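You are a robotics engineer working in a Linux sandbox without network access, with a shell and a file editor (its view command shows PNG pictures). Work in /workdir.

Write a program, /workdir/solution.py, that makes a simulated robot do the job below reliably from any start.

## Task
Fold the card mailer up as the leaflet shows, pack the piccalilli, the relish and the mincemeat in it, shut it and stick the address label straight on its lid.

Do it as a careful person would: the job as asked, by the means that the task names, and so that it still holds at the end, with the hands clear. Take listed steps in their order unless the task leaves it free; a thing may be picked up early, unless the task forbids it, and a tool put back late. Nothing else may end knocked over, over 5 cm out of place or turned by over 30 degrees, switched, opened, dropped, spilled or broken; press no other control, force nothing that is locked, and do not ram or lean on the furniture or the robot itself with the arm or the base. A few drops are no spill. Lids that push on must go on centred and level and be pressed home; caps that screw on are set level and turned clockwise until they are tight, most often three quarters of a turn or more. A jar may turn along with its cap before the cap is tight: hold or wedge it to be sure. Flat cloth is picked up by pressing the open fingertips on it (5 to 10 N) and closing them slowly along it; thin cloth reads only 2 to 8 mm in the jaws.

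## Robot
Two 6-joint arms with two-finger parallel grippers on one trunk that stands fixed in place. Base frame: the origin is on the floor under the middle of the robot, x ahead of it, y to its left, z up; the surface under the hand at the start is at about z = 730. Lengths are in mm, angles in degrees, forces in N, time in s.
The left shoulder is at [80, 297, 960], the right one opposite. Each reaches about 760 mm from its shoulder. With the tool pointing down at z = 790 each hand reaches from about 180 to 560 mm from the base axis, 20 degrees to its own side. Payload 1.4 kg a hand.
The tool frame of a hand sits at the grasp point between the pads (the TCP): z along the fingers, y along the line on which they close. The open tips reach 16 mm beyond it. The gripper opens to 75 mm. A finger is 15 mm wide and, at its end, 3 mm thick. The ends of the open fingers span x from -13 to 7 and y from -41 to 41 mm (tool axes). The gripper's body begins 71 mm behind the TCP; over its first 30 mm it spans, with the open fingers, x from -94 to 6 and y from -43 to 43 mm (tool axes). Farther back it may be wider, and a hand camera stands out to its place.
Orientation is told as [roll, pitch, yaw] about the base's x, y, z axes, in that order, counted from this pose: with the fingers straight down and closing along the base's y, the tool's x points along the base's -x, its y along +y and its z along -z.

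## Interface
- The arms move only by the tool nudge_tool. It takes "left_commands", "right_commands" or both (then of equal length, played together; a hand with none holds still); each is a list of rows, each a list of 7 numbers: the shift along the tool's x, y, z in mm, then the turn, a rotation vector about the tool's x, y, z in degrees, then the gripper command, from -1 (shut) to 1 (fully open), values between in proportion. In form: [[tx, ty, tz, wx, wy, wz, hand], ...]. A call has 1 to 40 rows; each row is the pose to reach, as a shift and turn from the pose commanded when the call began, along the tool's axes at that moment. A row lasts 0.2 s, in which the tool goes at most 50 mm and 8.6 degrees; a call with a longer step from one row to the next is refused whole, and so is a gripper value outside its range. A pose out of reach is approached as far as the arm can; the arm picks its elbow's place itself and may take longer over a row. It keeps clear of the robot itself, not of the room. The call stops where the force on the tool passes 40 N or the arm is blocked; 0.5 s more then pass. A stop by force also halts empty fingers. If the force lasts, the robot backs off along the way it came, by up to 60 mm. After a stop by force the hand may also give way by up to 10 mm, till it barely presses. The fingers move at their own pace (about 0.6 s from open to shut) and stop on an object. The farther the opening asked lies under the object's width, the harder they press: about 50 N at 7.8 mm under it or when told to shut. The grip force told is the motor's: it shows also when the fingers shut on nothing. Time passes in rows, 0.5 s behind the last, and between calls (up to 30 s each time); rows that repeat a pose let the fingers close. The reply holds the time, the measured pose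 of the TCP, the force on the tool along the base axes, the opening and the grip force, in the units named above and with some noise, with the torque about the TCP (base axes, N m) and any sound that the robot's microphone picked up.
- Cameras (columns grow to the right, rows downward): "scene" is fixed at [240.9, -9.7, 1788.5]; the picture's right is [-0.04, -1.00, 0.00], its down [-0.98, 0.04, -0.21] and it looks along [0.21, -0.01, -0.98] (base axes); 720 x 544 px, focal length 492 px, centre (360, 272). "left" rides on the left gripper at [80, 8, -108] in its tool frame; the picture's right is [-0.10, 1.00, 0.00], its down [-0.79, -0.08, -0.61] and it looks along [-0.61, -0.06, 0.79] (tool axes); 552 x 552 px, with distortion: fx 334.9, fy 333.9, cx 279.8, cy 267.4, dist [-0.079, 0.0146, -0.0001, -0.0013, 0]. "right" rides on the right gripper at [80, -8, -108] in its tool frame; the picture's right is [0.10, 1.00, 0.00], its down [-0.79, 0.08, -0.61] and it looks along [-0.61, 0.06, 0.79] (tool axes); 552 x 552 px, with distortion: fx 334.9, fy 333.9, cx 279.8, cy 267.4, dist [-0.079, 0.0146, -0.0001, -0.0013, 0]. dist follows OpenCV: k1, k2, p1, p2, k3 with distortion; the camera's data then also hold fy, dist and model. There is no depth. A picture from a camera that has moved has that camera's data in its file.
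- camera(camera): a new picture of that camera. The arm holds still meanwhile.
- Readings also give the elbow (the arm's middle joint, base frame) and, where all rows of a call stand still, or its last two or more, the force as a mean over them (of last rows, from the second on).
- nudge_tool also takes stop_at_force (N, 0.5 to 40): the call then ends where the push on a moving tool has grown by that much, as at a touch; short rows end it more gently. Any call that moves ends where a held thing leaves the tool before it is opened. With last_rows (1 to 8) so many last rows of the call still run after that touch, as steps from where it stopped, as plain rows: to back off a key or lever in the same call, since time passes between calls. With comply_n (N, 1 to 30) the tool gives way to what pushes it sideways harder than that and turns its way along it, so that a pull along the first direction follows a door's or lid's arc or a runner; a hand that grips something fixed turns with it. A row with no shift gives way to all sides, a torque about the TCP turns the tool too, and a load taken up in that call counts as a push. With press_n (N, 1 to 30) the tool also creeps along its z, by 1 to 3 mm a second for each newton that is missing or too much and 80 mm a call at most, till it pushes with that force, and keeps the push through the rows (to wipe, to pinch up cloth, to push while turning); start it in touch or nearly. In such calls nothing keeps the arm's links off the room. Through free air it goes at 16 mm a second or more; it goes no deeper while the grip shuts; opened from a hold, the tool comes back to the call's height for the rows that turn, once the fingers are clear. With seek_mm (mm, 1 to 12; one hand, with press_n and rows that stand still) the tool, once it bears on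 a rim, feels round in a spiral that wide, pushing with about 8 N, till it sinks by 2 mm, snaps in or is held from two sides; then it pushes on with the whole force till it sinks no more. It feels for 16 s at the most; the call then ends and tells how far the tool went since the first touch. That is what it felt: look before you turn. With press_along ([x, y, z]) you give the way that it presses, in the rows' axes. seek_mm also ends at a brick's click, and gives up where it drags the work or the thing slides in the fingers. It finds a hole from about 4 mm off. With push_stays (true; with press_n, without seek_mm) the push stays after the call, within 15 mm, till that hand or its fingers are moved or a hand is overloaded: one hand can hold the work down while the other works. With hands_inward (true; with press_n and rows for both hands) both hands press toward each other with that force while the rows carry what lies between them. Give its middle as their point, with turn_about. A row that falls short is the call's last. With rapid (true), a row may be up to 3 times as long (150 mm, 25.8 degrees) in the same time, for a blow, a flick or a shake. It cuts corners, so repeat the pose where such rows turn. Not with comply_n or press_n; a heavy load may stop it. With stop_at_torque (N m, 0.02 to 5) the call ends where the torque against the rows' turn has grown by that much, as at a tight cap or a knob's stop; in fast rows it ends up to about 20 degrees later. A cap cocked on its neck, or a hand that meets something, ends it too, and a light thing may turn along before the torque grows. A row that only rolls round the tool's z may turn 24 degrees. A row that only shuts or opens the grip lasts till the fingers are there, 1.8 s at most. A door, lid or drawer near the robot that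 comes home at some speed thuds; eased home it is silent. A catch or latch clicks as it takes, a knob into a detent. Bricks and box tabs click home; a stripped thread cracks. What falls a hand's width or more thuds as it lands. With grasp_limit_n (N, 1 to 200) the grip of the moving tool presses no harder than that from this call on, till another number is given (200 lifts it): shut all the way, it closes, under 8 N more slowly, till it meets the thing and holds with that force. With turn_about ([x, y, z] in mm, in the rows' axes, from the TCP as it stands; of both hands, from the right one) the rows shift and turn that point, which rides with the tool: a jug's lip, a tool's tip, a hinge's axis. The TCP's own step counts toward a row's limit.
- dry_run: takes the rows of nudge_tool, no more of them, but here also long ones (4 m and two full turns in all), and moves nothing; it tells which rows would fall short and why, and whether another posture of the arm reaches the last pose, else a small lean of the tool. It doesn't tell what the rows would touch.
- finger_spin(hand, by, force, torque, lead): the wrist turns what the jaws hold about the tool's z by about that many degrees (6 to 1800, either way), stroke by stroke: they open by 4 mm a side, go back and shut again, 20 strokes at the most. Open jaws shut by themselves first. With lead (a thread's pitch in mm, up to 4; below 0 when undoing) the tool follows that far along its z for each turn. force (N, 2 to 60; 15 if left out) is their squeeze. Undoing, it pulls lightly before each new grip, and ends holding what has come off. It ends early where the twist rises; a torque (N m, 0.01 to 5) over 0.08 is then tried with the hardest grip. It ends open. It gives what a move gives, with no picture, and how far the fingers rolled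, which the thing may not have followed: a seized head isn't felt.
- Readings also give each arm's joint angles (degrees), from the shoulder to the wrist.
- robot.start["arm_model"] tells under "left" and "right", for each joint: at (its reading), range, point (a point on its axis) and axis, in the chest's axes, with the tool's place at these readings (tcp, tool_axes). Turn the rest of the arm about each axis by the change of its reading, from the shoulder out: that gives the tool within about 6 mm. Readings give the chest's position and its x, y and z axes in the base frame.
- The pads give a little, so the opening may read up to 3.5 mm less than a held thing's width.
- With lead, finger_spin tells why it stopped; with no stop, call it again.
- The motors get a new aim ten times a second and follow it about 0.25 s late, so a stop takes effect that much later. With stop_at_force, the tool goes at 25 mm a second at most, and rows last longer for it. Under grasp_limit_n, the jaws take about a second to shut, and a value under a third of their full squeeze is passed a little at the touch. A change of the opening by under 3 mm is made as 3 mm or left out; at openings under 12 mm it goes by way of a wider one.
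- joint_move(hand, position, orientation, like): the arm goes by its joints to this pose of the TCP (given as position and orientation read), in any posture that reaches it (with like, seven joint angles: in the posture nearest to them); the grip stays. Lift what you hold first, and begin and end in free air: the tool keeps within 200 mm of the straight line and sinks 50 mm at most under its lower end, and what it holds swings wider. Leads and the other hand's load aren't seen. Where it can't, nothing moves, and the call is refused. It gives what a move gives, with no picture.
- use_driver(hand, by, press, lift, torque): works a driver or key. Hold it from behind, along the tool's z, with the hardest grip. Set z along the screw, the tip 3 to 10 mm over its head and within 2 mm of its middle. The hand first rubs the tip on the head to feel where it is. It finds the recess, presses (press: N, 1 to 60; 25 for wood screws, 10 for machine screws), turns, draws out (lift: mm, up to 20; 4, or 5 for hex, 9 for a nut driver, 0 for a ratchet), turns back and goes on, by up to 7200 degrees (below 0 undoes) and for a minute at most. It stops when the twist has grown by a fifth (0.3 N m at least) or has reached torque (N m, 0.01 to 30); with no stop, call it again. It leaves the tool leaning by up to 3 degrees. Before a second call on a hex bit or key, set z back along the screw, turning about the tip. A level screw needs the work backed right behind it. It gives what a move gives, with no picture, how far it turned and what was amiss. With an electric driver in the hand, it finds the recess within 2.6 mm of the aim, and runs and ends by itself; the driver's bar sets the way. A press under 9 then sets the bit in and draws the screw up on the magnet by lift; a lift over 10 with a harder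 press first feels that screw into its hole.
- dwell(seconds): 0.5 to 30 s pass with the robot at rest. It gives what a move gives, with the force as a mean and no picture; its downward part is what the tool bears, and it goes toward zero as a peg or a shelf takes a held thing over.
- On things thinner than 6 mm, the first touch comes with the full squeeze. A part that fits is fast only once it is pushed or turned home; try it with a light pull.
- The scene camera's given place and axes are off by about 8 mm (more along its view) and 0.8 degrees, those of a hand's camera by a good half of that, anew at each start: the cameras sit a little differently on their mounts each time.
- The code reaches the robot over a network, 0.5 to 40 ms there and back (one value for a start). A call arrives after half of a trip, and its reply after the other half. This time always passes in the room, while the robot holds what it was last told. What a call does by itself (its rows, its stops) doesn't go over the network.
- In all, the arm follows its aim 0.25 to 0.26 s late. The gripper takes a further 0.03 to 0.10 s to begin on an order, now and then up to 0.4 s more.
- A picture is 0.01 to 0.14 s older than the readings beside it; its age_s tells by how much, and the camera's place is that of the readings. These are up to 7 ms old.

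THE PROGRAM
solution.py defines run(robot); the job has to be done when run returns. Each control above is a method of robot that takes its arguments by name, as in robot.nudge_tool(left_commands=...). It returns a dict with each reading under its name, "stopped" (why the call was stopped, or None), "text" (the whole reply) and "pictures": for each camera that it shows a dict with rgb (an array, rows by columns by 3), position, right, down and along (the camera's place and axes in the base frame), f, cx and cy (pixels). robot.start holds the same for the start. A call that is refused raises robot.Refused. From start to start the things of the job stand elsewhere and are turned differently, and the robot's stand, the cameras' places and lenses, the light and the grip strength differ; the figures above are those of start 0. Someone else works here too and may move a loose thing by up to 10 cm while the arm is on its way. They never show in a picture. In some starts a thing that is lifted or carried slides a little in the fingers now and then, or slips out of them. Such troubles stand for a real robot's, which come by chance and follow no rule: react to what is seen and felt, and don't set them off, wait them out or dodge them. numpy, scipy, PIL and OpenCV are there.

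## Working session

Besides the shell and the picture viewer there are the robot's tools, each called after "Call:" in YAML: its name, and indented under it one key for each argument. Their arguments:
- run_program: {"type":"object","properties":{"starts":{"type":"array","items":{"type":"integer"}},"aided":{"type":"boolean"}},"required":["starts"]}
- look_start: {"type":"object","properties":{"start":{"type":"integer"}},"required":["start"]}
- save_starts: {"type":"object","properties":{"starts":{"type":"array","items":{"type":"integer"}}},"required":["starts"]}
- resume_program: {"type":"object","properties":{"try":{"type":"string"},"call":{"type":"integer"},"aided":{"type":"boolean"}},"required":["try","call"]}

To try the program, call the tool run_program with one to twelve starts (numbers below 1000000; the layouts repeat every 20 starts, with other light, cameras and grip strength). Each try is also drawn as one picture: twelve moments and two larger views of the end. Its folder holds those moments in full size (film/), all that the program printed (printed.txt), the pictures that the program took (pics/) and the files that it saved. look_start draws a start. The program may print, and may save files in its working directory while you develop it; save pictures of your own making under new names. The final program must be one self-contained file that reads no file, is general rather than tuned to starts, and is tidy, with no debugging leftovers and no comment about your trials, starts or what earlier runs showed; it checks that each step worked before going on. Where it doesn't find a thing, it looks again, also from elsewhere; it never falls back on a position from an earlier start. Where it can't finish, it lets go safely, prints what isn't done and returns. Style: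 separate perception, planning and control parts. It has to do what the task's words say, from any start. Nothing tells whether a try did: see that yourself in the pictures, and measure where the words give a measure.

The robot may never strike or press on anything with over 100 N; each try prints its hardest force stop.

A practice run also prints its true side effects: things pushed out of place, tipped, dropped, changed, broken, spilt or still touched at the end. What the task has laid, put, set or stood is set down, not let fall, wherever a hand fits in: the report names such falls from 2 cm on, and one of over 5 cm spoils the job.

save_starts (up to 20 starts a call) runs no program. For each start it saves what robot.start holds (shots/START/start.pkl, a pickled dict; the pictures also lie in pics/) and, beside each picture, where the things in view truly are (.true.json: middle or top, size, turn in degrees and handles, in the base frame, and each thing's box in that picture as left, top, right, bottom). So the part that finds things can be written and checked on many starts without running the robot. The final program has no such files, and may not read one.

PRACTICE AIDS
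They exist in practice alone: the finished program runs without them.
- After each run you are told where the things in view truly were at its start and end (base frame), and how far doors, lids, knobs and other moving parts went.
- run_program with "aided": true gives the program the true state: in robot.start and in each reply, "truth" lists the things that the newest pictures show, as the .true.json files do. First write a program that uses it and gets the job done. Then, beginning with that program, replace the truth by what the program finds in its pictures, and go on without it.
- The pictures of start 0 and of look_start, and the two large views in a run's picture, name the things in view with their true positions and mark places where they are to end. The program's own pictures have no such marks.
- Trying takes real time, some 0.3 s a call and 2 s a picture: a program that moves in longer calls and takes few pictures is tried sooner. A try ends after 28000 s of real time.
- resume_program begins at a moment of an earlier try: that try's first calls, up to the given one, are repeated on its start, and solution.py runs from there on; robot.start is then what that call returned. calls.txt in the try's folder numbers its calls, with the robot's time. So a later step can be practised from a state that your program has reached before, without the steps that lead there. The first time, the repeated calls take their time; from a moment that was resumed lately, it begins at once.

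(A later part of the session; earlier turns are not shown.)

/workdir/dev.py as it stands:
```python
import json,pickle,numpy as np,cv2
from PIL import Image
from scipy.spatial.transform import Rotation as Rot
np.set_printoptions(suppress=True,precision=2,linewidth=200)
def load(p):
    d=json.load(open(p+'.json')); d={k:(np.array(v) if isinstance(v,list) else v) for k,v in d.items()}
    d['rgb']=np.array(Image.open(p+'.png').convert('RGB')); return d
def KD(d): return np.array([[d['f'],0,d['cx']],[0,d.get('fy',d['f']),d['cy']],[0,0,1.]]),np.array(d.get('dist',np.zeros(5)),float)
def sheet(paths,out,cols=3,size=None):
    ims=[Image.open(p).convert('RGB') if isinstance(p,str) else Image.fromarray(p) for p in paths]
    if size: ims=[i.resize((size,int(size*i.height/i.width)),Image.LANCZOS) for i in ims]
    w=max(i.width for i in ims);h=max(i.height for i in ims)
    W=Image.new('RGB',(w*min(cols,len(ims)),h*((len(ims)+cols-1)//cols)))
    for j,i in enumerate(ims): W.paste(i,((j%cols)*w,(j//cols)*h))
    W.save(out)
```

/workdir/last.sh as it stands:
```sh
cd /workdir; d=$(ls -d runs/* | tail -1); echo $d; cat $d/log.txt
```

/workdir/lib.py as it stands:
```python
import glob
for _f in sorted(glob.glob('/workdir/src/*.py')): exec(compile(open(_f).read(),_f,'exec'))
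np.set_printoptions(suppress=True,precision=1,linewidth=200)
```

```bash
cd /workdir && sh last.sh | grep -v "^   [hp]"
```

```text
runs/070_start2
took t=785 r -52,-46,20 m -1,2,1 F 0,0,0 w2 M[367,34,740] y-89 t0 bw=89 fw=90 lfe=89 liw=85 rbe=89 rfe=89 riw=87 row=90 rwt=92
carry t=788 r -46,-42,21 m 5,6,2 F -1,-1,2 w2 M[338,-46,741] t1 fw=89
carry t=790 r -46,-41,21 m 5,7,2 F -1,-2,-12 w2 t0
observe 0.6 M[338, -46, 741] y-89 t0 bw=89 fw=89 lfe=89 liw=85 rbe=89 rfe=89 riw=87 row=90 rwt=92
gripped t=800 l 80,106,106 m -3,0,1 F 0,0,0 w2 M[338,-46,740] lbe=89 lwt=94
twisted t=805 l 61,67,120 m 0,-1,3 F 0,0,-1 w2 M[339,-48,741] y-90 llw=114 lid=-30
off t=810 l 46,103,153 m 2,0,-3 F -1,1,1 w30 M[339,-48,740] bw=90 fw=88 llw=59
 s t=815 l 72,119,104 m -2,1,-1 F 0,0,1 w36 fw=89
 s t=816 l 74,89,104 m 1,-3,-1 F 0,-1,1 w36 M[339,-48,741] llw=74 lid=-26
 s t=817 l 70,75,106 m -4,-1,0 F 0,-1,0 w36 M[339,-48,740] llw=105 lid=-28
 s t=818 l 70,58,106 m -4,0,0 F 1,-1,0 w36 llw=128 lid=-32
 s t=820 l 79,39,111 m 6,-1,5 F 1,0,0 w36 llw=144 lid=-34
set t=826 l 79,39,110 m 2,-1,6 F 0,1,0 w13 llw=168 lid=-30
off t=829 l 106,116,145 m 8,2,5 F -1,-1,-1 w40 bw=89 llw=98
observe 0.0 M[339, -48, 740] y-90 t0 bw=89 fw=89 llw=98 rbe=89 rfe=89 riw=87 row=90 rwt=92
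SAVED lw 070_start2 359
took t=851 l -52,22,21 m -1,-2,2 F 0,0,0 w2 M[342,-48,740] fw=90 low=90
carry t=854 l -50,19,21 m 2,-5,2 F 0,3,2 w2 M[335,46,741] t1
carry t=856 l -52,20,21 m 0,-4,2 F 0,2,-12 w2 M[333,47,741] y-92 t0 fw=89
observe -1.7 M[333, 47, 741] y-92 t0 bw=89 fw=89 lbe=89 lfe=89 liw=85 low=90 lwt=94 rfe=89 riw=87 row=90 rwt=92
gripped t=866 r 81,-106,104 m -2,0,-1 F 0,0,1 w2 M[333,48,740]
twisted t=871 r 59,-66,119 m -3,2,2 F 0,0,-1 w2 M[334,49,741] y-91 bw=90 lid=-31 rlw=113
off t=875 r 45,-101,152 m 0,2,-4 F -1,-1,2 w30 M[334,49,740] rlw=58
 s t=880 r 71,-117,104 m -2,1,-2 F 0,-1,1 w36 M[333,49,740]
 s t=881 r 74,-90,105 m 1,2,-1 F 0,0,1 w36 lid=-26 rlw=68
 s t=882 r 67,-78,105 m -7,-1,0 F 1,2,0 w36 rlw=98
 s t=884 r 74,-56,110 m 1,2,5 F 1,2,-1 w36 lid=-34 rlw=129
 s t=885 r 78,-39,110 m 4,1,4 F 1,1,-1 w36 bw=89 lid=-35 rlw=142
set t=891 r 80,-39,107 m 3,1,3 F 0,0,-1 w13 lid=-32 rlw=167
off t=894 r 105,-114,144 m 7,0,4 F -1,0,0 w40 rlw=98
observe -1.1 M[333, 50, 740] y-91 t0 bw=89 fw=89 lbe=89 lfe=89 liw=85 llw=98 low=90 lwt=94 lid=-29 rlw=98
SAVED rw 070_start2 390
```

```bash
cd /workdir && ls && wc -l src/*.py x.py lib.py dev.py && cat solution.py && cat x.py
```

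```text
__pycache__
dev.py
last.sh
lib.py
pics
runs
sh.py
shots
solution.py
src
start0
t.py
t2.py
tab.py
tab2.py
v
x.py
  298 src/a_geom.py
  250 src/b_see.py
  238 src/c_ctl.py
  578 src/d_plan.py
  398 src/e_job.py
  131 x.py
    3 lib.py
   15 dev.py
 1911 total
import sys; sys.path.insert(0,'/workdir')
from x import *
def run(robot):
    job=self=restore(robot,'069_start2/packed'); rig=job.rig; job.jars={}; job.mailer.contents=JAR_SLOTS
    job.fold_wing('left'); job.observe(); save(job,'lw')
    job.fold_wing('right'); job.observe(); save(job,'rw')
if __name__=='__main__': run(None)
# helpers for experiments only
import sys; sys.path.insert(0,'/workdir')
from lib import *
import pickle, json, builtins, os, time
QUIET=set()
def truth(r):
    return {t['name'].replace('card mailer ','').replace('card mailer','M'):t for t in r.get('truth',[])}
KEYS=['time','_position','_orientation','_ft_force','_moment','_width','_grip_force','_joint','_elbow','chest','joints allow','mean force','stops so far']
def extra(r): return ' | '.join(l for l in r['text'].split('\n') if not any(k in l.split(':')[0] for k in KEYS))
def log(*a):
    if os.getcwd()=='/workdir': return builtins.print(*a)
    with open('log.txt','a') as f: builtins.print(*a,file=f)
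class Tap:
    """counts calls so that a saved state can be resumed"""
    def __init__(s,robot,n=0): s._r=robot; s.n=n; s.start=robot.start; s.Refused=robot.Refused; s.seen=truth(robot.start)
    def __getattr__(s,k):
        f=getattr(s._r,k)
        def g(**kw):
            r=f(**kw); s.n+=1; s.seen.update(truth(r))
            if r.get('stopped') or (k=='nudge_tool' and extra(r)): log('   call',s.n,k,extra(r)[:230])
            return r
        return g
def save(job,name):
    r=job.rig.robot; job.rig.robot=None; job.seen=getattr(r,'seen',{})
    d=os.path.basename(os.getcwd())
    pickle.dump((job,r.n),open(('/tmp/fake_' if d=='workdir' else '')+name+'.pkl','wb')); job.rig.robot=r; log('SAVED',name,d,r.n)
def restore(robot,path):
    job,n=pickle.load(open('/workdir/runs/'+path+'.pkl' if path[0]!='/' else path,'rb'))
    job.rig.clicks=getattr(job.rig,'clicks',0)
    if robot is None:
        job.rig.robot=Fake(n); job.rig.robot.seen=getattr(job,'seen',{}); Rig.send=fake_send; Rig.note=lambda s,r: r
    else:
        job.rig.robot=Tap(robot,n); job.rig.note(robot.start); job.rig.robot.seen={**getattr(job,'seen',{}),**job.rig.robot.seen}
    for a in job.rig.arms.values():
        a.kin.screws=screws(a.kin.points,a.kin.axes)
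        for k,v in dict(unsure=False,tip=vec(0,0,16),push=np.zeros(3),opening=37.5*(getattr(a,'grip',1)+1)).items():
            if not hasattr(a,k): setattr(a,k,v)
    if not hasattr(job,'mailer'): job.mailer=Mailer(job.box); job.home=job.box
    if not hasattr(job,'jars'): _find_jars(job)
    return job
class Fake:
    def __init__(s,n): s.n=n; s.t=0
    def camera(s,camera): return {}
    def dwell(s,seconds): s.t+=seconds; s.n+=1
def fake_send(self,commands,**o):
    rows=max(len(c) for c in commands.values()); self.robot.t+=rows*.2+.5; self.robot.n+=1
    for a,c in commands.items():
        g=min(platform_gap(t,a.opening) for t in c)
        if g<3: log('   PLATFORM gap',a.hand,round(g))
        b=self.other(a); g=arms_margin(a,np.array(c),a.opening,Stance(b,b.told[None],b.opening)).min()
        if g<-10: log('   ARMS',a.hand,round(g),self.robot.n)
        a.told=c[-1]; a.q=a.cal.motor_angles(a.cal.solve(a.wanted),a.lead); a.width=a.opening
    self.reply={**self.reply,'time':round(self.robot.t,1),'truth':[],'stopped':None}
    return None
def isfake(job): return isinstance(job.rig.robot,Fake)
def state(r):
    T=truth(r); m=T.get('M')
    ab=lambda n:''.join(w[0] for w in n.split()) if n!='lid' else 'lid'
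    return (f"M{[int(v) for v in m['centre']]} y{m['yaw']:.0f} t{m['tilt']:.0f} " if m else '')+' '.join(f"{ab(n)}={t['now']:.0f}" for n,t in sorted(T.items()) if 'now' in t and abs(t['now'])>1.4)
def at(R,p,pt=(0,0,16)): return pose(R,np.asarray(p,float)-R@np.asarray(pt,float))
def scene(job,s=''):
    r=job.rig.robot.camera(camera='scene'); log('scene',s,state(r)); return r
def felt(a):
    tool,points,axes=a.kin.chain(a.links)
    J=np.cross(axes,apply(tool,a.tip)-points)/1000
    lag=a.lag; eff=a.STIFFNESS*(lag-a.FRICTION*a.way); s=a.STIFFNESS*a.FRICTION
    return np.linalg.lstsq(J/s[:,None],eff/s,rcond=None)[0]
def rep(job,a,s=''):
    if isfake(job) or s.strip() in QUIET: return
    log(s,f't={job.rig.reply["time"]:.0f}',a.hand[0],I(apply(inverse(job.mailer.place),a.at)),'m',I(a.miss),'F',I(felt(a)),f'w{a.width:.0f}',changes(job))
def describe(t):
    z=t[:3,2]; lean=float(lean_of(t[:3,:3])); tw=math.degrees(math.atan2(z[1],z[0]))
    R=turn(np.cross(heading(tw),Z),lean).T@t[:3,:3]@TOOL_DOWN if lean>.1 else t[:3,:3]@TOOL_DOWN
    return f"{yaw_of(R):.0f}/{lean:.0f}/{tw if lean>.1 else 0:.0f}"
def _note(self,what,arm,cost,tools):
    d=[describe(t) for t in tools]; log('  ',what,arm.hand[0],f'{cost:.0f}',' '.join(x for i,x in enumerate(d) if i==0 or x!=d[i-1]))
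Job.note=_note
def _things(self):
    out=[Block(self.home,(107,228),(-395,-277),(-3,73)).edges(12),Block(self.home,(290,330),(-230,230),(-3,250)).edges(20)]
    return np.vstack(out+[apply(j,JAR_POINTS) for j in self.jars.values()])
def _find_jars(self):
    if isfake(self) and getattr(self,'jars',None): return
    if not isfake(self) and hasattr(self,'jars'): self.rig.robot.camera(camera='scene')
    self.jars={}
    for n in JARS[len(self.mailer.contents):]:
        t=self.rig.robot.seen.get(n)
        if t: R=turn(Y,t.get('tilt',0)); self.jars[n]=pose(R,vec(*t['centre'])-19*R[:,2])
if not hasattr(Job,'find_jars'): Job.find_jars=_find_jars
def _observe(self,guess=None):
    """truth-based stand-in for vision"""
    self.mailer=self.mailer.bent(guess or {})
    if isfake(self): return
    r=self.rig.robot.camera(camera='scene'); T={**truth(self.rig.reply),**truth(r)}; m=T.get('M'); place=self.mailer.place
    if m:
        ax=[math.degrees(math.atan2(*(np.array(T[n]['axis'][1::-1])*s))) -90 for n,s in(('front wall',1),('back wall',-1)) if n in T]
        place=flat_pose(m['centre'][0],m['centre'][1],np.mean(ax) if ax else m['yaw']+90,CARD_Z)
    self.mailer=Mailer(place,{**self.mailer.angles,**{n:t['now'] for n,t in T.items() if n in PANELS and 'now' in t}},self.mailer.contents)
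    log('observe',f'{yaw_of(place):.1f}',state({'truth':list(T.values())}))
if not hasattr(Job,'things'): Job.things=_things
if not hasattr(Job,'observe'): Job.observe=_observe
Job.report=lambda self,arm,s: rep(self,arm,s)
if not hasattr(Job,'work_place'): Job.work_place=lambda self: self.mailer.place
def why(job,a,t,turns=None,n=6):
    turns=ANY_WAY if turns is None else turns
    c=t.liking(turns) if t.liking else np.zeros(len(turns)); ok=np.isfinite(c); tools=touching(turns,t)[ok]
    q=a.cal.solve(tools); sl=a.kin.slack(q); room=Room([t.mailer],job.things()); cloud=room.cloud; f,r=margins(a,tools,t.width,room)
    print(t.point,'liked',ok.sum(),'reach',(sl>4).sum(),'room',((sl>4)&(r>-8)).sum())
    for i in np.argsort(-np.minimum(2*(sl-4),r+8))[:n]:
        T=tools[i:i+1]; b=a.kin.forearm(T)
        print('  ',describe(tools[i]),'slack',round(sl[i]),q[i].round(0),'fing',round(f[i]),'rest',round(r[i]),'plat',round(platform_gap(tools[i],t.width)),'platball',round((PLATFORM.distance(b)-Kinematics.RADII).min()),'body',hand_gaps(T,t.width,cloud)[1].round(0),'ball',ball_gaps(b,cloud).round(0))
class Halt(Exception): pass
HALT=set()
def _checkpoint(self,n):
    save(self,n)
    if n in HALT: raise Halt
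Job.checkpoint=_checkpoint
def fine(job,a,s):
    if isfake(job): return
    T=job.rig.robot.seen; g=[T[f'{a.hand} {n}']['now'] for n in ('outer wall','wall top','inner wall')]
    log(s,I(apply(inverse(job.mailer.place)@a.pose,(0,0,16))),'F',I(felt(a)),'w',a.width,job.rig.reply[a.hand+'_grip_force'],g,round(g[1]+g[2],1))

_last={}
def changes(job):
    w=state(job.rig.reply).replace(', ',',').split(); out=[]
    for t in w:
        k=t.split('=')[0] if '=' in t else t[0]
        if _last.get(k)!=t: out.append(t)
        _last[k]=t
    return ' '.join(out)

def I(v): return ','.join(str(int(round(x))) for x in v)
```

```bash
cd /workdir && cat src/a_geom.py src/c_ctl.py
```

```text
import math
import re
from collections import namedtuple
from functools import lru_cache

import numpy as np
import cv2
from scipy.optimize import least_squares
from scipy.sparse.csgraph import dijkstra
from scipy.spatial.transform import Rotation

# ======================================================================
# Geometry
# ======================================================================

X, Y, Z = np.eye(3)
HANDS = ("left", "right")
TOOL_DOWN = np.diag([-1.0, 1.0, -1.0])


def vec(*values):
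    return np.array(values, float)


def unit(v):
    v = np.asarray(v, float)
    return v / np.linalg.norm(v)


def turn(axis, degrees):
    return cv2.Rodrigues(unit(axis) * np.radians(degrees))[0]


def rotvec(matrix):
    return Rotation.from_matrix(matrix).as_rotvec(degrees=True)


def from_rotvec(degrees):
    return cv2.Rodrigues(np.radians(np.asarray(degrees, float)))[0]


def pose(rotation=None, position=(0, 0, 0)):
    out = np.eye(4)
    if rotation is not None:
        out[:3, :3] = rotation
    out[:3, 3] = position
    return out


def inverse(t):
    return pose(t[:3, :3].T, -t[:3, :3].T @ t[:3, 3])


def apply(t, points):
    return np.asarray(points, float) @ t[:3, :3].T + t[:3, 3]


def twist(values):
    """The pose with this shift (mm) and rotation vector (degrees)."""
    return pose(from_rotvec(values[3:6]), values[:3])


def untwist(t):
    return np.r_[t[:3, 3], rotvec(t[:3, :3])]


def about(point, axis, degrees):
    r = turn(axis, degrees)
    return pose(r, point - r @ point)


def blend(a, b, share):
    step = rotvec(a[:3, :3].T @ b[:3, :3])
    return pose(a[:3, :3] @ from_rotvec(step * share), a[:3, 3] + (b[:3, 3] - a[:3, 3]) * share)


def flat_pose(x, y, yaw, z=0.0):
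    return pose(turn(Z, yaw), (x, y, z))


def heading(degrees):
    return vec(np.cos(np.radians(degrees)), np.sin(np.radians(degrees)), 0)


def tool_axes(spin=0.0, lean=0.0, toward=0.0):
    """Fingers down, spun about the vertical, then leant so that they point toward a heading."""
    return turn(np.cross(heading(toward), Z), lean) @ turn(Z, spin) @ TOOL_DOWN


def screws(points, axes):
    """For each axis through a point, how a pose changes as it turns about that axis."""
    out = np.zeros((len(axes), 4, 4))
    out[:, :3, :3] = np.cross(np.eye(3), axes[:, None])
    out[:, :3, 3] = np.cross(points, axes)
    return out


class Kinematics:
    """Forward and inverse kinematics of one arm, from the robot's arm model."""

    JOINTS = [0, 1, 3, 4, 5, 6]
    RADII = vec(32, 32, 32, 32, 46, 40, 40, 40, 40)

    def __init__(self, model, chest):
        self.at = np.array(model["at"])[self.JOINTS]
        self.range = np.array(model["range"])[self.JOINTS]
        self.points = apply(chest, np.array(model["point"])[self.JOINTS])
        self.axes = np.array([unit(a) for a in np.array(model["axis"])[self.JOINTS] @ chest[:3, :3].T])
        self.screws = screws(self.points, self.axes)
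        axes = Rotation.from_matrix(np.array(model["tool_axes"]).T).as_matrix()
        self.tool = chest @ pose(axes, model["tcp"])
        self.base, shoulder, elbow, wrist = self.points[:4]
        centre = self.points[5] + self.axes[5] * ((self.points[4] - self.points[5]) @ self.axes[5])
        self.centre = apply(inverse(self.tool), centre)
        self.shoulder = vec(np.linalg.norm((shoulder - self.base)[:2]), shoulder[2])
        self.links = [np.linalg.norm(b - a) for a, b in ((shoulder, elbow), (elbow, wrist), (wrist, centre))]
        self.zero = self.angles(self.tool)
        self.signs = np.sign([(self.angles(self.forward(self.at + step)) - self.zero) @ step for step in np.eye(6)])

    def chain(self, q):
        """The tool's pose, and a point on each joint's axis and its direction."""
        angles = np.radians(q - self.at)[..., None, None]
        turns = np.eye(4) + np.sin(angles) * self.screws + (1 - np.cos(angles)) * (self.screws @ self.screws)
        for i in range(1, 6):
            turns[..., i, :, :] = turns[..., i - 1, :, :] @ turns[..., i, :, :]
        points, axes = (np.einsum("...kij,kj->...ki", turns[..., :3, :3], v) for v in (self.points, self.axes))
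        return turns[..., 5, :, :] @ self.tool, points + turns[..., :3, 3], axes

    def forward(self, q):
        return self.chain(q)[0]

    def angles(self, t):
        """The arm's angles for tool poses, elbow up; beyond its reach the elbow's comes out below zero."""
        upper, fore, hand = self.links
        r = t[..., :3, :3]
        dx, dy, dz = (r @ self.centre + t[..., :3, 3] - (self.base[0], self.base[1], self.shoulder[1])).T
        swing = np.arctan2(dy, dx)
        c, s = np.cos(swing), np.sin(swing)
        side = c * r[..., 1, :].T - s * r[..., 0, :].T
        pitch = np.arctan2(c * r[..., 0, 2] + s * r[..., 1, 2], -r[..., 2, 2])
        far = np.hypot(dx, dy) - self.shoulder[0] - hand * np.sin(pitch)
        high = dz + hand * np.cos(pitch)
        bend = (far * far + high * high - upper * upper - fore * fore) / (2 * upper * fore)
        elbow = np.arccos(np.clip(bend, -1, 1)) + np.minimum(1 - bend, 0)
        raised = np.arctan2(high, far) + np.arctan2(fore * np.sin(elbow), upper + fore * np.cos(elbow))
        return np.degrees([swing, raised, elbow, pitch - raised + elbow, np.arcsin(np.clip(side[2], -1, 1)),
                           np.arctan2(side[0], side[1])]).T

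    def solve(self, t):
        return self.at + self.signs * (self.angles(t) - self.zero)

    def slack(self, q):
        """Degrees to the nearest joint limit; a nearly straight or tightly folded elbow counts as one."""
        elbow = q[..., 2]
        return np.minimum(np.minimum(q - self.range[:, 0], self.range[:, 1] - q).min(-1),
                          np.minimum(elbow - 22, 160 - elbow))

    def forearm(self, t):
        """The middles of balls (see RADII) that stand for the wrist, its motor and the forearm, for each tool pose."""
        swing, raised, elbow, wrist = np.radians(self.angles(t)).T[:4, :, None]
        slope, pitch = raised - elbow, wrist + raised - elbow
        ahead = np.cos(swing) * X + np.sin(swing) * Y
        centre = t[:, :3, :3] @ self.centre + t[:, :3, 3]
        up, out = Z * np.cos(pitch) - ahead * np.sin(pitch), Z * np.sin(pitch) + ahead * np.cos(pitch)
        joint, along = centre + self.links[2] * up, ahead * np.cos(slope) + Z * np.sin(slope)
        return np.stack([centre, centre + 36 * out, centre + 70 * out, centre + 37 * up - 10 * out]
                        + [joint - back * along for back in (-8, 50, 100, 160, 220)], 1)

    def weight(self, q):
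        """The torque of the arm's own weight on each joint (N m), roughly."""
        tool, points, axes = self.chain(q)
        masses = ((0.8, apply(tool, (-44, 0, -90)), 6), (0.4, points[4], 4),
                  (1.0, points[2:4].mean(0), 3), (1.4, points[1:3].mean(0), 2))
        torque = np.zeros(6)
        for mass, place, count in masses:
            arms = place - points[:count]
            torque[:count] += 0.00981 * mass * (axes[:count, 1] * arms[:, 0] - axes[:count, 0] * arms[:, 1])
        return torque


# ----------------------------------------------------------------------
# The mailer: its origin is the middle of its floor's upper face, x points to the lid, y to the left
# ----------------------------------------------------------------------

THICK = 3.0
SIDES = {"left": 1, "right": -1}


def other_side(side):
    return "left" if side == "right" else "right"


def mirrored(half):
    half = np.array(half, float)
    return np.vstack([half, half[::-1] * (1, -1)])


def lift(points, z=0.0):
    return np.c_[points, np.full(len(points), z)]


def along_outline(outline, spacing, shortest=0.0):
    """Points along a closed outline, and its direction at each."""
    points, tangents = [], []
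    for a, b in zip(outline, np.roll(outline, -1, 0)):
        length = np.linalg.norm(b - a)
        if length > max(shortest, 1e-6):
            count = max(1, int(length / spacing))
            share = (np.arange(count) + 0.5) / count
            points.append(a + share[:, None] * (b - a))
            tangents.append(np.tile((b - a) / length, (count, 1)))
    return np.vstack(points), np.vstack(tangents)


class Panel:
    """A piece of the blank, as it lies flat, and the crease by which it hangs on its parent."""

    def __init__(self, parent, crease, outward, outline):
        self.parent, self.outward = parent, np.asarray(outward, float)
        self.hinge = self.outward * crease - Z * THICK / 2
        self.axis = np.cross(self.outward, Z)
        self.outline = np.array(outline, float)
        low, high = self.outline.min(0), self.outline.max(0)
        grid = np.mgrid[low[0] + 6:high[0]:13, low[1] + 6:high[1]:13].reshape(2, -1).T
        self.cloud = lift(np.vstack([along_outline(self.outline, 7.0)[0], grid[self.covers(grid)]]), -THICK / 2)

    def covers(self, points):
        a, b = self.outline, np.roll(self.outline, -1, 0)
        x, y = points[:, :1], points[:, 1:2]
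        beside = (a[:, 1] > y) != (b[:, 1] > y)
        cut = a[:, 0] + (y - a[:, 1]) * (b[:, 0] - a[:, 0]) / np.where(a[:, 1] == b[:, 1], 1, b[:, 1] - a[:, 1])
        return np.sum(beside & (x < cut), 1) % 2 == 1


def cut_panels():
    ear = np.array([(52.9, 87.4), (52.9, 130), (58.3, 134.3), (86.1, 134.3), (100.5, 109.3), (102, 87.4)])
    wing = np.array([(106, 79), (108.1, 86.9), (111.4, 93.8), (117.3, 101.2), (126.4, 109.3), (137.3, 116.6),
                     (148.5, 122.9), (181.4, 122.9), (196.9, 79)])
    outer = mirrored([(90.7, 52.7), (143.8, 52.7)])[:, ::-1]
    top = mirrored([(143.8, 48.9), (150.6, 48.5)])[:, ::-1]
    inner = mirrored([(150.6, 48.5), (200.7, 45.7), (200.7, 9.5), (203.6, 9)])[:, ::-1]
    panels = {
        "base": Panel(None, 0, X, mirrored([(-51.5, 90.7), (51.5, 90.7)])),
        "front wall": Panel("base", 51.5, -X, mirrored([(-93.7, 0.1), (-95, 5), (-98.8, 8.9), (-104, 10.3),
                                                        (-104, 87.7), (-51.5, 87.7)])),
        "back wall": Panel("base", 51.5, X, mirrored([(51.5, 87.7), (104, 87.7)])),
        "lid": Panel("back wall", 104, X, mirrored([(104, 79.5), (202, 79.5)])),
        "tuck flap": Panel("lid", 202, X, mirrored([(202, 74.7), (227.9, 74.7), (235.8, 73.2), (243.1, 68.4),
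                                                    (248.1, 61.2), (249.7, 52.4)]))}
    for side, s in SIDES.items():
        panels[side + " front ear"] = Panel("front wall", 87.4, s * Y, ear * (-1, s))
        panels[side + " back ear"] = Panel("back wall", 87.4, s * Y, ear * (1, s))
        panels[side + " lid wing"] = Panel("lid", 79, s * Y, wing * (1, s))
        panels[side + " outer wall"] = Panel("base", 90.7, s * Y, outer * (1, s))
        panels[side + " wall top"] = Panel(side + " outer wall", 143.8, s * Y, top * (1, s))
        panels[side + " inner wall"] = Panel(side + " wall top", 150.6, s * Y, inner * (1, s))
    return panels


PANELS = cut_panels()

JARS = ("piccalilli", "relish", "mincemeat")
JAR_RADIUS, JAR_HEIGHT = 21.0, 38.0
JAR_POINTS = np.array([radius * heading(h) + z * Z for h in range(0, 360, 24)
                       for radius, z in ((JAR_RADIUS, 20), (JAR_RADIUS, JAR_HEIGHT), (13, JAR_HEIGHT))])


class Mailer:
    """The mailer's place, the angles of its creases, and the spots of its floor on which jars stand."""

    contents = ()

    def __init__(self, place, angles=None, contents=()):
        self.place, self.contents = place, contents
        self.angles = {**dict.fromkeys(PANELS, 0.0), **(angles or {})}
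        self.frames = {"base": place}
        for name, panel in list(PANELS.items())[1:]:
            self.frames[name] = self.frames[panel.parent] @ about(panel.hinge, panel.axis, self.angles[name])

    def bent(self, angles):
        return Mailer(self.place, {**self.angles, **angles}, self.contents)

    def moved(self, place):
        return Mailer(place, self.angles, self.contents)

    def point(self, name, *flat):
        return apply(self.frames[name], flat)

    def direction(self, name, flat):
        return self.frames[name][:3, :3] @ flat

    def cloud(self, without=()):
        return np.vstack([apply(self.frames[name], panel.cloud) for name, panel in PANELS.items() if name not in without]
                         + [apply(self.place, JAR_POINTS + (*spot, 0)) for spot in self.contents])

    def on_face(self, name, *flat):
        """A point of a panel's outer face, and the direction in which a push there folds the panel."""
        return self.point(name, *flat, -THICK), self.direction(name, Z)


# ======================================================================
# Control
# ======================================================================

class Trouble(Exception):
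    """A step that could not be done."""


class Arm:
    """One arm: turns wanted true poses into commands that allow for its errors and its joints' friction."""

    FRICTION = vec(0.38, 0.87, 0.9, 0.76, 0.7, 0.55)
    STIFFNESS = np.radians([80, 80, 80, 10, 10, 10])

    def __init__(self, hand, start):
        self.hand = hand
        self.side = 1 if hand == "left" else -1
        chest = pose(np.array(start["chest axes"]).T, start["chest position"])
        self.kin = Kinematics(start["arm_model"][hand], chest)
        self.note(start)
        self.cal = Calibration(self.kin, inverse(self.read) @ View(start["pictures"][hand]).given)
        self.opening = 75.0
        self.tip = vec(0, 0, 16)
        self.bias = vec(0, -0.05, -0.22, -0.05, 0, 0)
        self.unsure = False
        self.restart()

    def note(self, reply):
        h = self.hand
        axes = Rotation.from_euler("xyz", reply[h + "_orientation"], degrees=True).as_matrix() @ TOOL_DOWN
        self.read = pose(axes, reply[h + "_position"])
        self.q = self.kin.solve(self.read)
        self.width = reply[h + "_width"]
        self.force = np.array(reply[h + "_ft_force"])

    def restart(self):
        """Goes on from where the arm stands."""
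        self.told, self.way, self.trim = self.read, np.zeros(6), np.zeros(6)
        self.wanted, self.push = self.pose, np.zeros(3)

    @property
    def lag(self):
        return self.kin.solve(self.told) - self.q - self.bias

    @property
    def lead(self):
        return np.tanh(self.lag / 0.3)

    @property
    def links(self):
        effort = self.STIFFNESS * (self.lag - np.clip(self.lag, -self.FRICTION, self.FRICTION))
        return self.cal.link_angles(self.q, self.lead) - self.cal.GIVE * effort

    @property
    def pose(self):
        return self.cal.tool(self.links)

    @property
    def at(self):
        return apply(self.pose, self.tip)

    def effort(self, links, push):
        """The joints' torques with which the fingertip exerts this force."""
        tool, points, axes = self.kin.chain(links)
        tip = tool[..., :3, :3] @ self.tip + tool[..., :3, 3]
        return np.sum(axes * np.cross(tip[..., None, :] - points, push), -1) / 1000

    def straining(self, tools, push):
        """These poses, and those toward which the arm strains while it exerts a force there."""
        links = self.cal.solve(tools)
        return np.array([tools, self.cal.tool(links + self.effort(links, push) / self.STIFFNESS)])

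    def command(self, tool, push):
        links = self.cal.solve(tool)
        if self.kin.slack(self.cal.motor_angles(links, 0)) < 0:
            raise Trouble(f"the {self.hand} hand cannot reach {np.round(tool[:3, 3])}")
        self.way = np.clip(self.way + (links - self.cal.solve(self.wanted)) / 0.1, -1, 1)
        self.wanted, self.push = tool, push
        effort = self.effort(links, push)
        lag = self.FRICTION * self.way + effort / self.STIFFNESS
        motors = self.cal.motor_angles(links, np.tanh(lag / 0.3)) + self.cal.GIVE * effort
        return self.kin.forward(motors + lag + self.bias + self.trim)

    def insist(self):
        """Adds to the coming commands what the joints lack under a load."""
        limit = vec(3, 3, 3, 10, 10, 5)
        self.trim = np.clip(self.trim + self.cal.solve(self.wanted) - self.links, -limit, limit)

    @property
    def miss(self):
        """How far the fingertip is from where it should be."""
        return self.at - apply(self.wanted, self.tip)

    def correct(self):
        """Alters the next command so that each joint makes up what it lacks."""
        lack = self.cal.solve(self.wanted) - self.links
        along = (lack * self.way > 0) & (np.abs(self.way) > 0.9)
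        fix = np.abs(lack) > vec(0.06, 0.06, 0.08, 0.12, 0.15, 0.3)
        self.trim = np.clip(np.where(fix, np.where(along, self.trim + lack, 0), self.trim), -0.8, 0.8)
        self.way = np.where(fix, np.sign(lack), self.way)


def straight(start, poses, step=30.0, swing=6.0):
    out = []
    for goal in poses:
        gap = untwist(inverse(start) @ goal)
        count = int(max(np.linalg.norm(gap[:3]) / step, np.linalg.norm(gap[3:]) / swing)) + 1
        out += [blend(start, goal, (i + 1) / count) for i in range(count)]
        start = goal
    return out


def by_joints(arm, start, goal):
    a, b = arm.cal.solve(start), arm.cal.solve(goal)
    count = int(np.abs(b - a).max() / 4) + 1
    return straight(start, [arm.cal.tool(a + (b - a) * (i + 1) / count) for i in range(count)], 35.0, 7.0)


class Rig:
    """Both arms and the cameras."""

    def __init__(self, robot):
        self.robot = robot
        self.arms = {hand: Arm(hand, robot.start) for hand in HANDS}
        self.left, self.right = self.arms["left"], self.arms["right"]
        self.reply, self.clicks = robot.start, 0

    def other(self, arm):
        return self.right if arm is self.left else self.left

    def note(self, reply):
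        self.reply = reply
        self.clicks += "click" in reply["text"]
        for arm in self.arms.values():
            arm.note(reply)
        return reply

    def look(self, arm):
        self.shot = self.robot.camera(camera=arm.hand)
        view = View(self.shot["pictures"][arm.hand])
        view.pose = arm.pose @ arm.cal.mount
        return view

    def send(self, commands, **options):
        """Runs lists of commanded poses, one for each arm, row by row together; tells the row that failed, if any."""
        count = max(len(c) for c in commands.values())
        for first in range(0, count, 40):
            rows = {}
            for arm, poses in commands.items():
                part = [poses[min(i, len(poses) - 1)] for i in range(first, min(first + 40, count))]
                rows[arm.hand + "_commands"] = [[*map(float, untwist(inverse(arm.told) @ t)), float(arm.opening / 37.5 - 1)]
                                                for t in part]
                arm.told = part[-1]
            reply = self.note(self.robot.nudge_tool(**rows, **options))
            if reply["stopped"] or "out of reach" in reply["text"]:
                for arm in self.arms.values() if reply["stopped"] else commands:
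                    arm.restart()
                    arm.unsure = True
                row = re.search(r"row (\d+)", reply["text"])
                return first + (int(row[1]) - 1 if row else 0)
        return None

    def anchor(self, arm):
        """After a call that ended early, gives the arm a command that is known again."""
        here = arm.read
        angles = Rotation.from_matrix(here[:3, :3] @ TOOL_DOWN).as_euler("xyz", degrees=True)
        try:
            self.note(self.robot.joint_move(hand=arm.hand, position=here[:3, 3].tolist(), orientation=angles.tolist()))
        except self.robot.Refused:
            return
        arm.told, arm.unsure = here, False

    def play(self, paths, pushes=None, rest=2, tries=3, **options):
        """Moves arms along lists of true poses, together; pushes lists the force to exert at each."""
        for arm in paths:
            if arm.unsure:
                self.anchor(arm)
        before = {arm: (arm.wanted, arm.way, arm.push) for arm in self.arms.values()}
        pushes = {**{arm: np.zeros((len(path), 3)) for arm, path in paths.items()}, **(pushes or {})}
        try:
            commands = {arm: [arm.command(*aim) for aim in zip(path, pushes[arm])] for arm, path in paths.items()}
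        except Trouble:
            for arm, state in before.items():
                arm.wanted, arm.way, arm.push = state
            raise
        count = max(len(c) for c in commands.values())
        even, sources = {arm: [] for arm in commands}, []
        last = {arm: arm.told for arm in commands}
        for i in range(count + rest):
            goals = {arm: c[min(i, len(c) - 1)] for arm, c in commands.items()}
            split = max(len(straight(last[arm], [goals[arm]], 48.0, 8.4)) for arm in goals)
            for arm in goals:
                even[arm] += [blend(last[arm], goals[arm], (k + 1) / split) for k in range(split)]
            sources += [i] * split
            last = goals
        failed = self.send(even, **options)
        if failed is None or not self.reply["stopped"]:
            return failed is None
        for arm in set(before) - set(paths) if tries > 1 else ():
            self.play({arm: [before[arm][0]]}, {arm: [before[arm][2]]}, tries=1)
        left = [{arm: rows[min(sources[failed], len(rows) - 1):] for arm, rows in d.items()} for d in (paths, pushes)]
        return tries > 1 and self.play(*left, rest, tries - 1, **options)

    def move(self, arm, *poses, step=25.0, swing=6.0, width=None, push=(0, 0, 0), **options):
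        arm.opening = arm.opening if width is None else width
        path = straight(arm.wanted, poses, step, swing)
        path += path[-1:] * (int(np.linalg.norm(arm.push - push) / 3) + 1 - len(path))
        return self.play({arm: path}, {arm: np.linspace(arm.push, push, len(path) + 1)[1:]}, **options)

    def drive(self, arm, tools, pushes, step=12.0, swing=6.0, **options):
        """Moves the fingertip through poses, exerting a force at each."""
        path, forces = [], []
        for before, tool, old, push in zip([arm.wanted] + list(tools), tools, [arm.push] + list(pushes), pushes):
            gap = untwist(inverse(before) @ tool)
            far = np.linalg.norm(apply(tool, arm.tip) - apply(before, arm.tip))
            count = int(max(far / step, np.linalg.norm(gap[3:]) / swing, np.linalg.norm(push - old) / 3)) + 1
            ends = [t @ pose(None, arm.tip) for t in (before, tool)]
            path += [blend(*ends, (i + 1) / count) @ pose(None, -arm.tip) for i in range(count)]
            forces += list(np.linspace(old, push, count + 1)[1:])
        return self.play({arm: path}, {arm: forces}, **{"rest": 1, **options})

    def travel(self, arm, goal):
        return self.play({arm: by_joints(arm, arm.wanted, goal)})

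    def settle(self, arm, within=0.8):
        """Brings a free hand closer to the pose wanted."""
        for _ in range(3):
            if np.linalg.norm(arm.pose[:3, 3] - arm.wanted[:3, 3]) < within:
                break
            arm.correct()
            self.play({arm: [arm.wanted]})
        arm.trim = arm.trim * 0.5

    def grip(self, arm, width, rows=3, **options):
        arm.opening = width
        self.send({arm: [arm.told] * rows}, **options)
```

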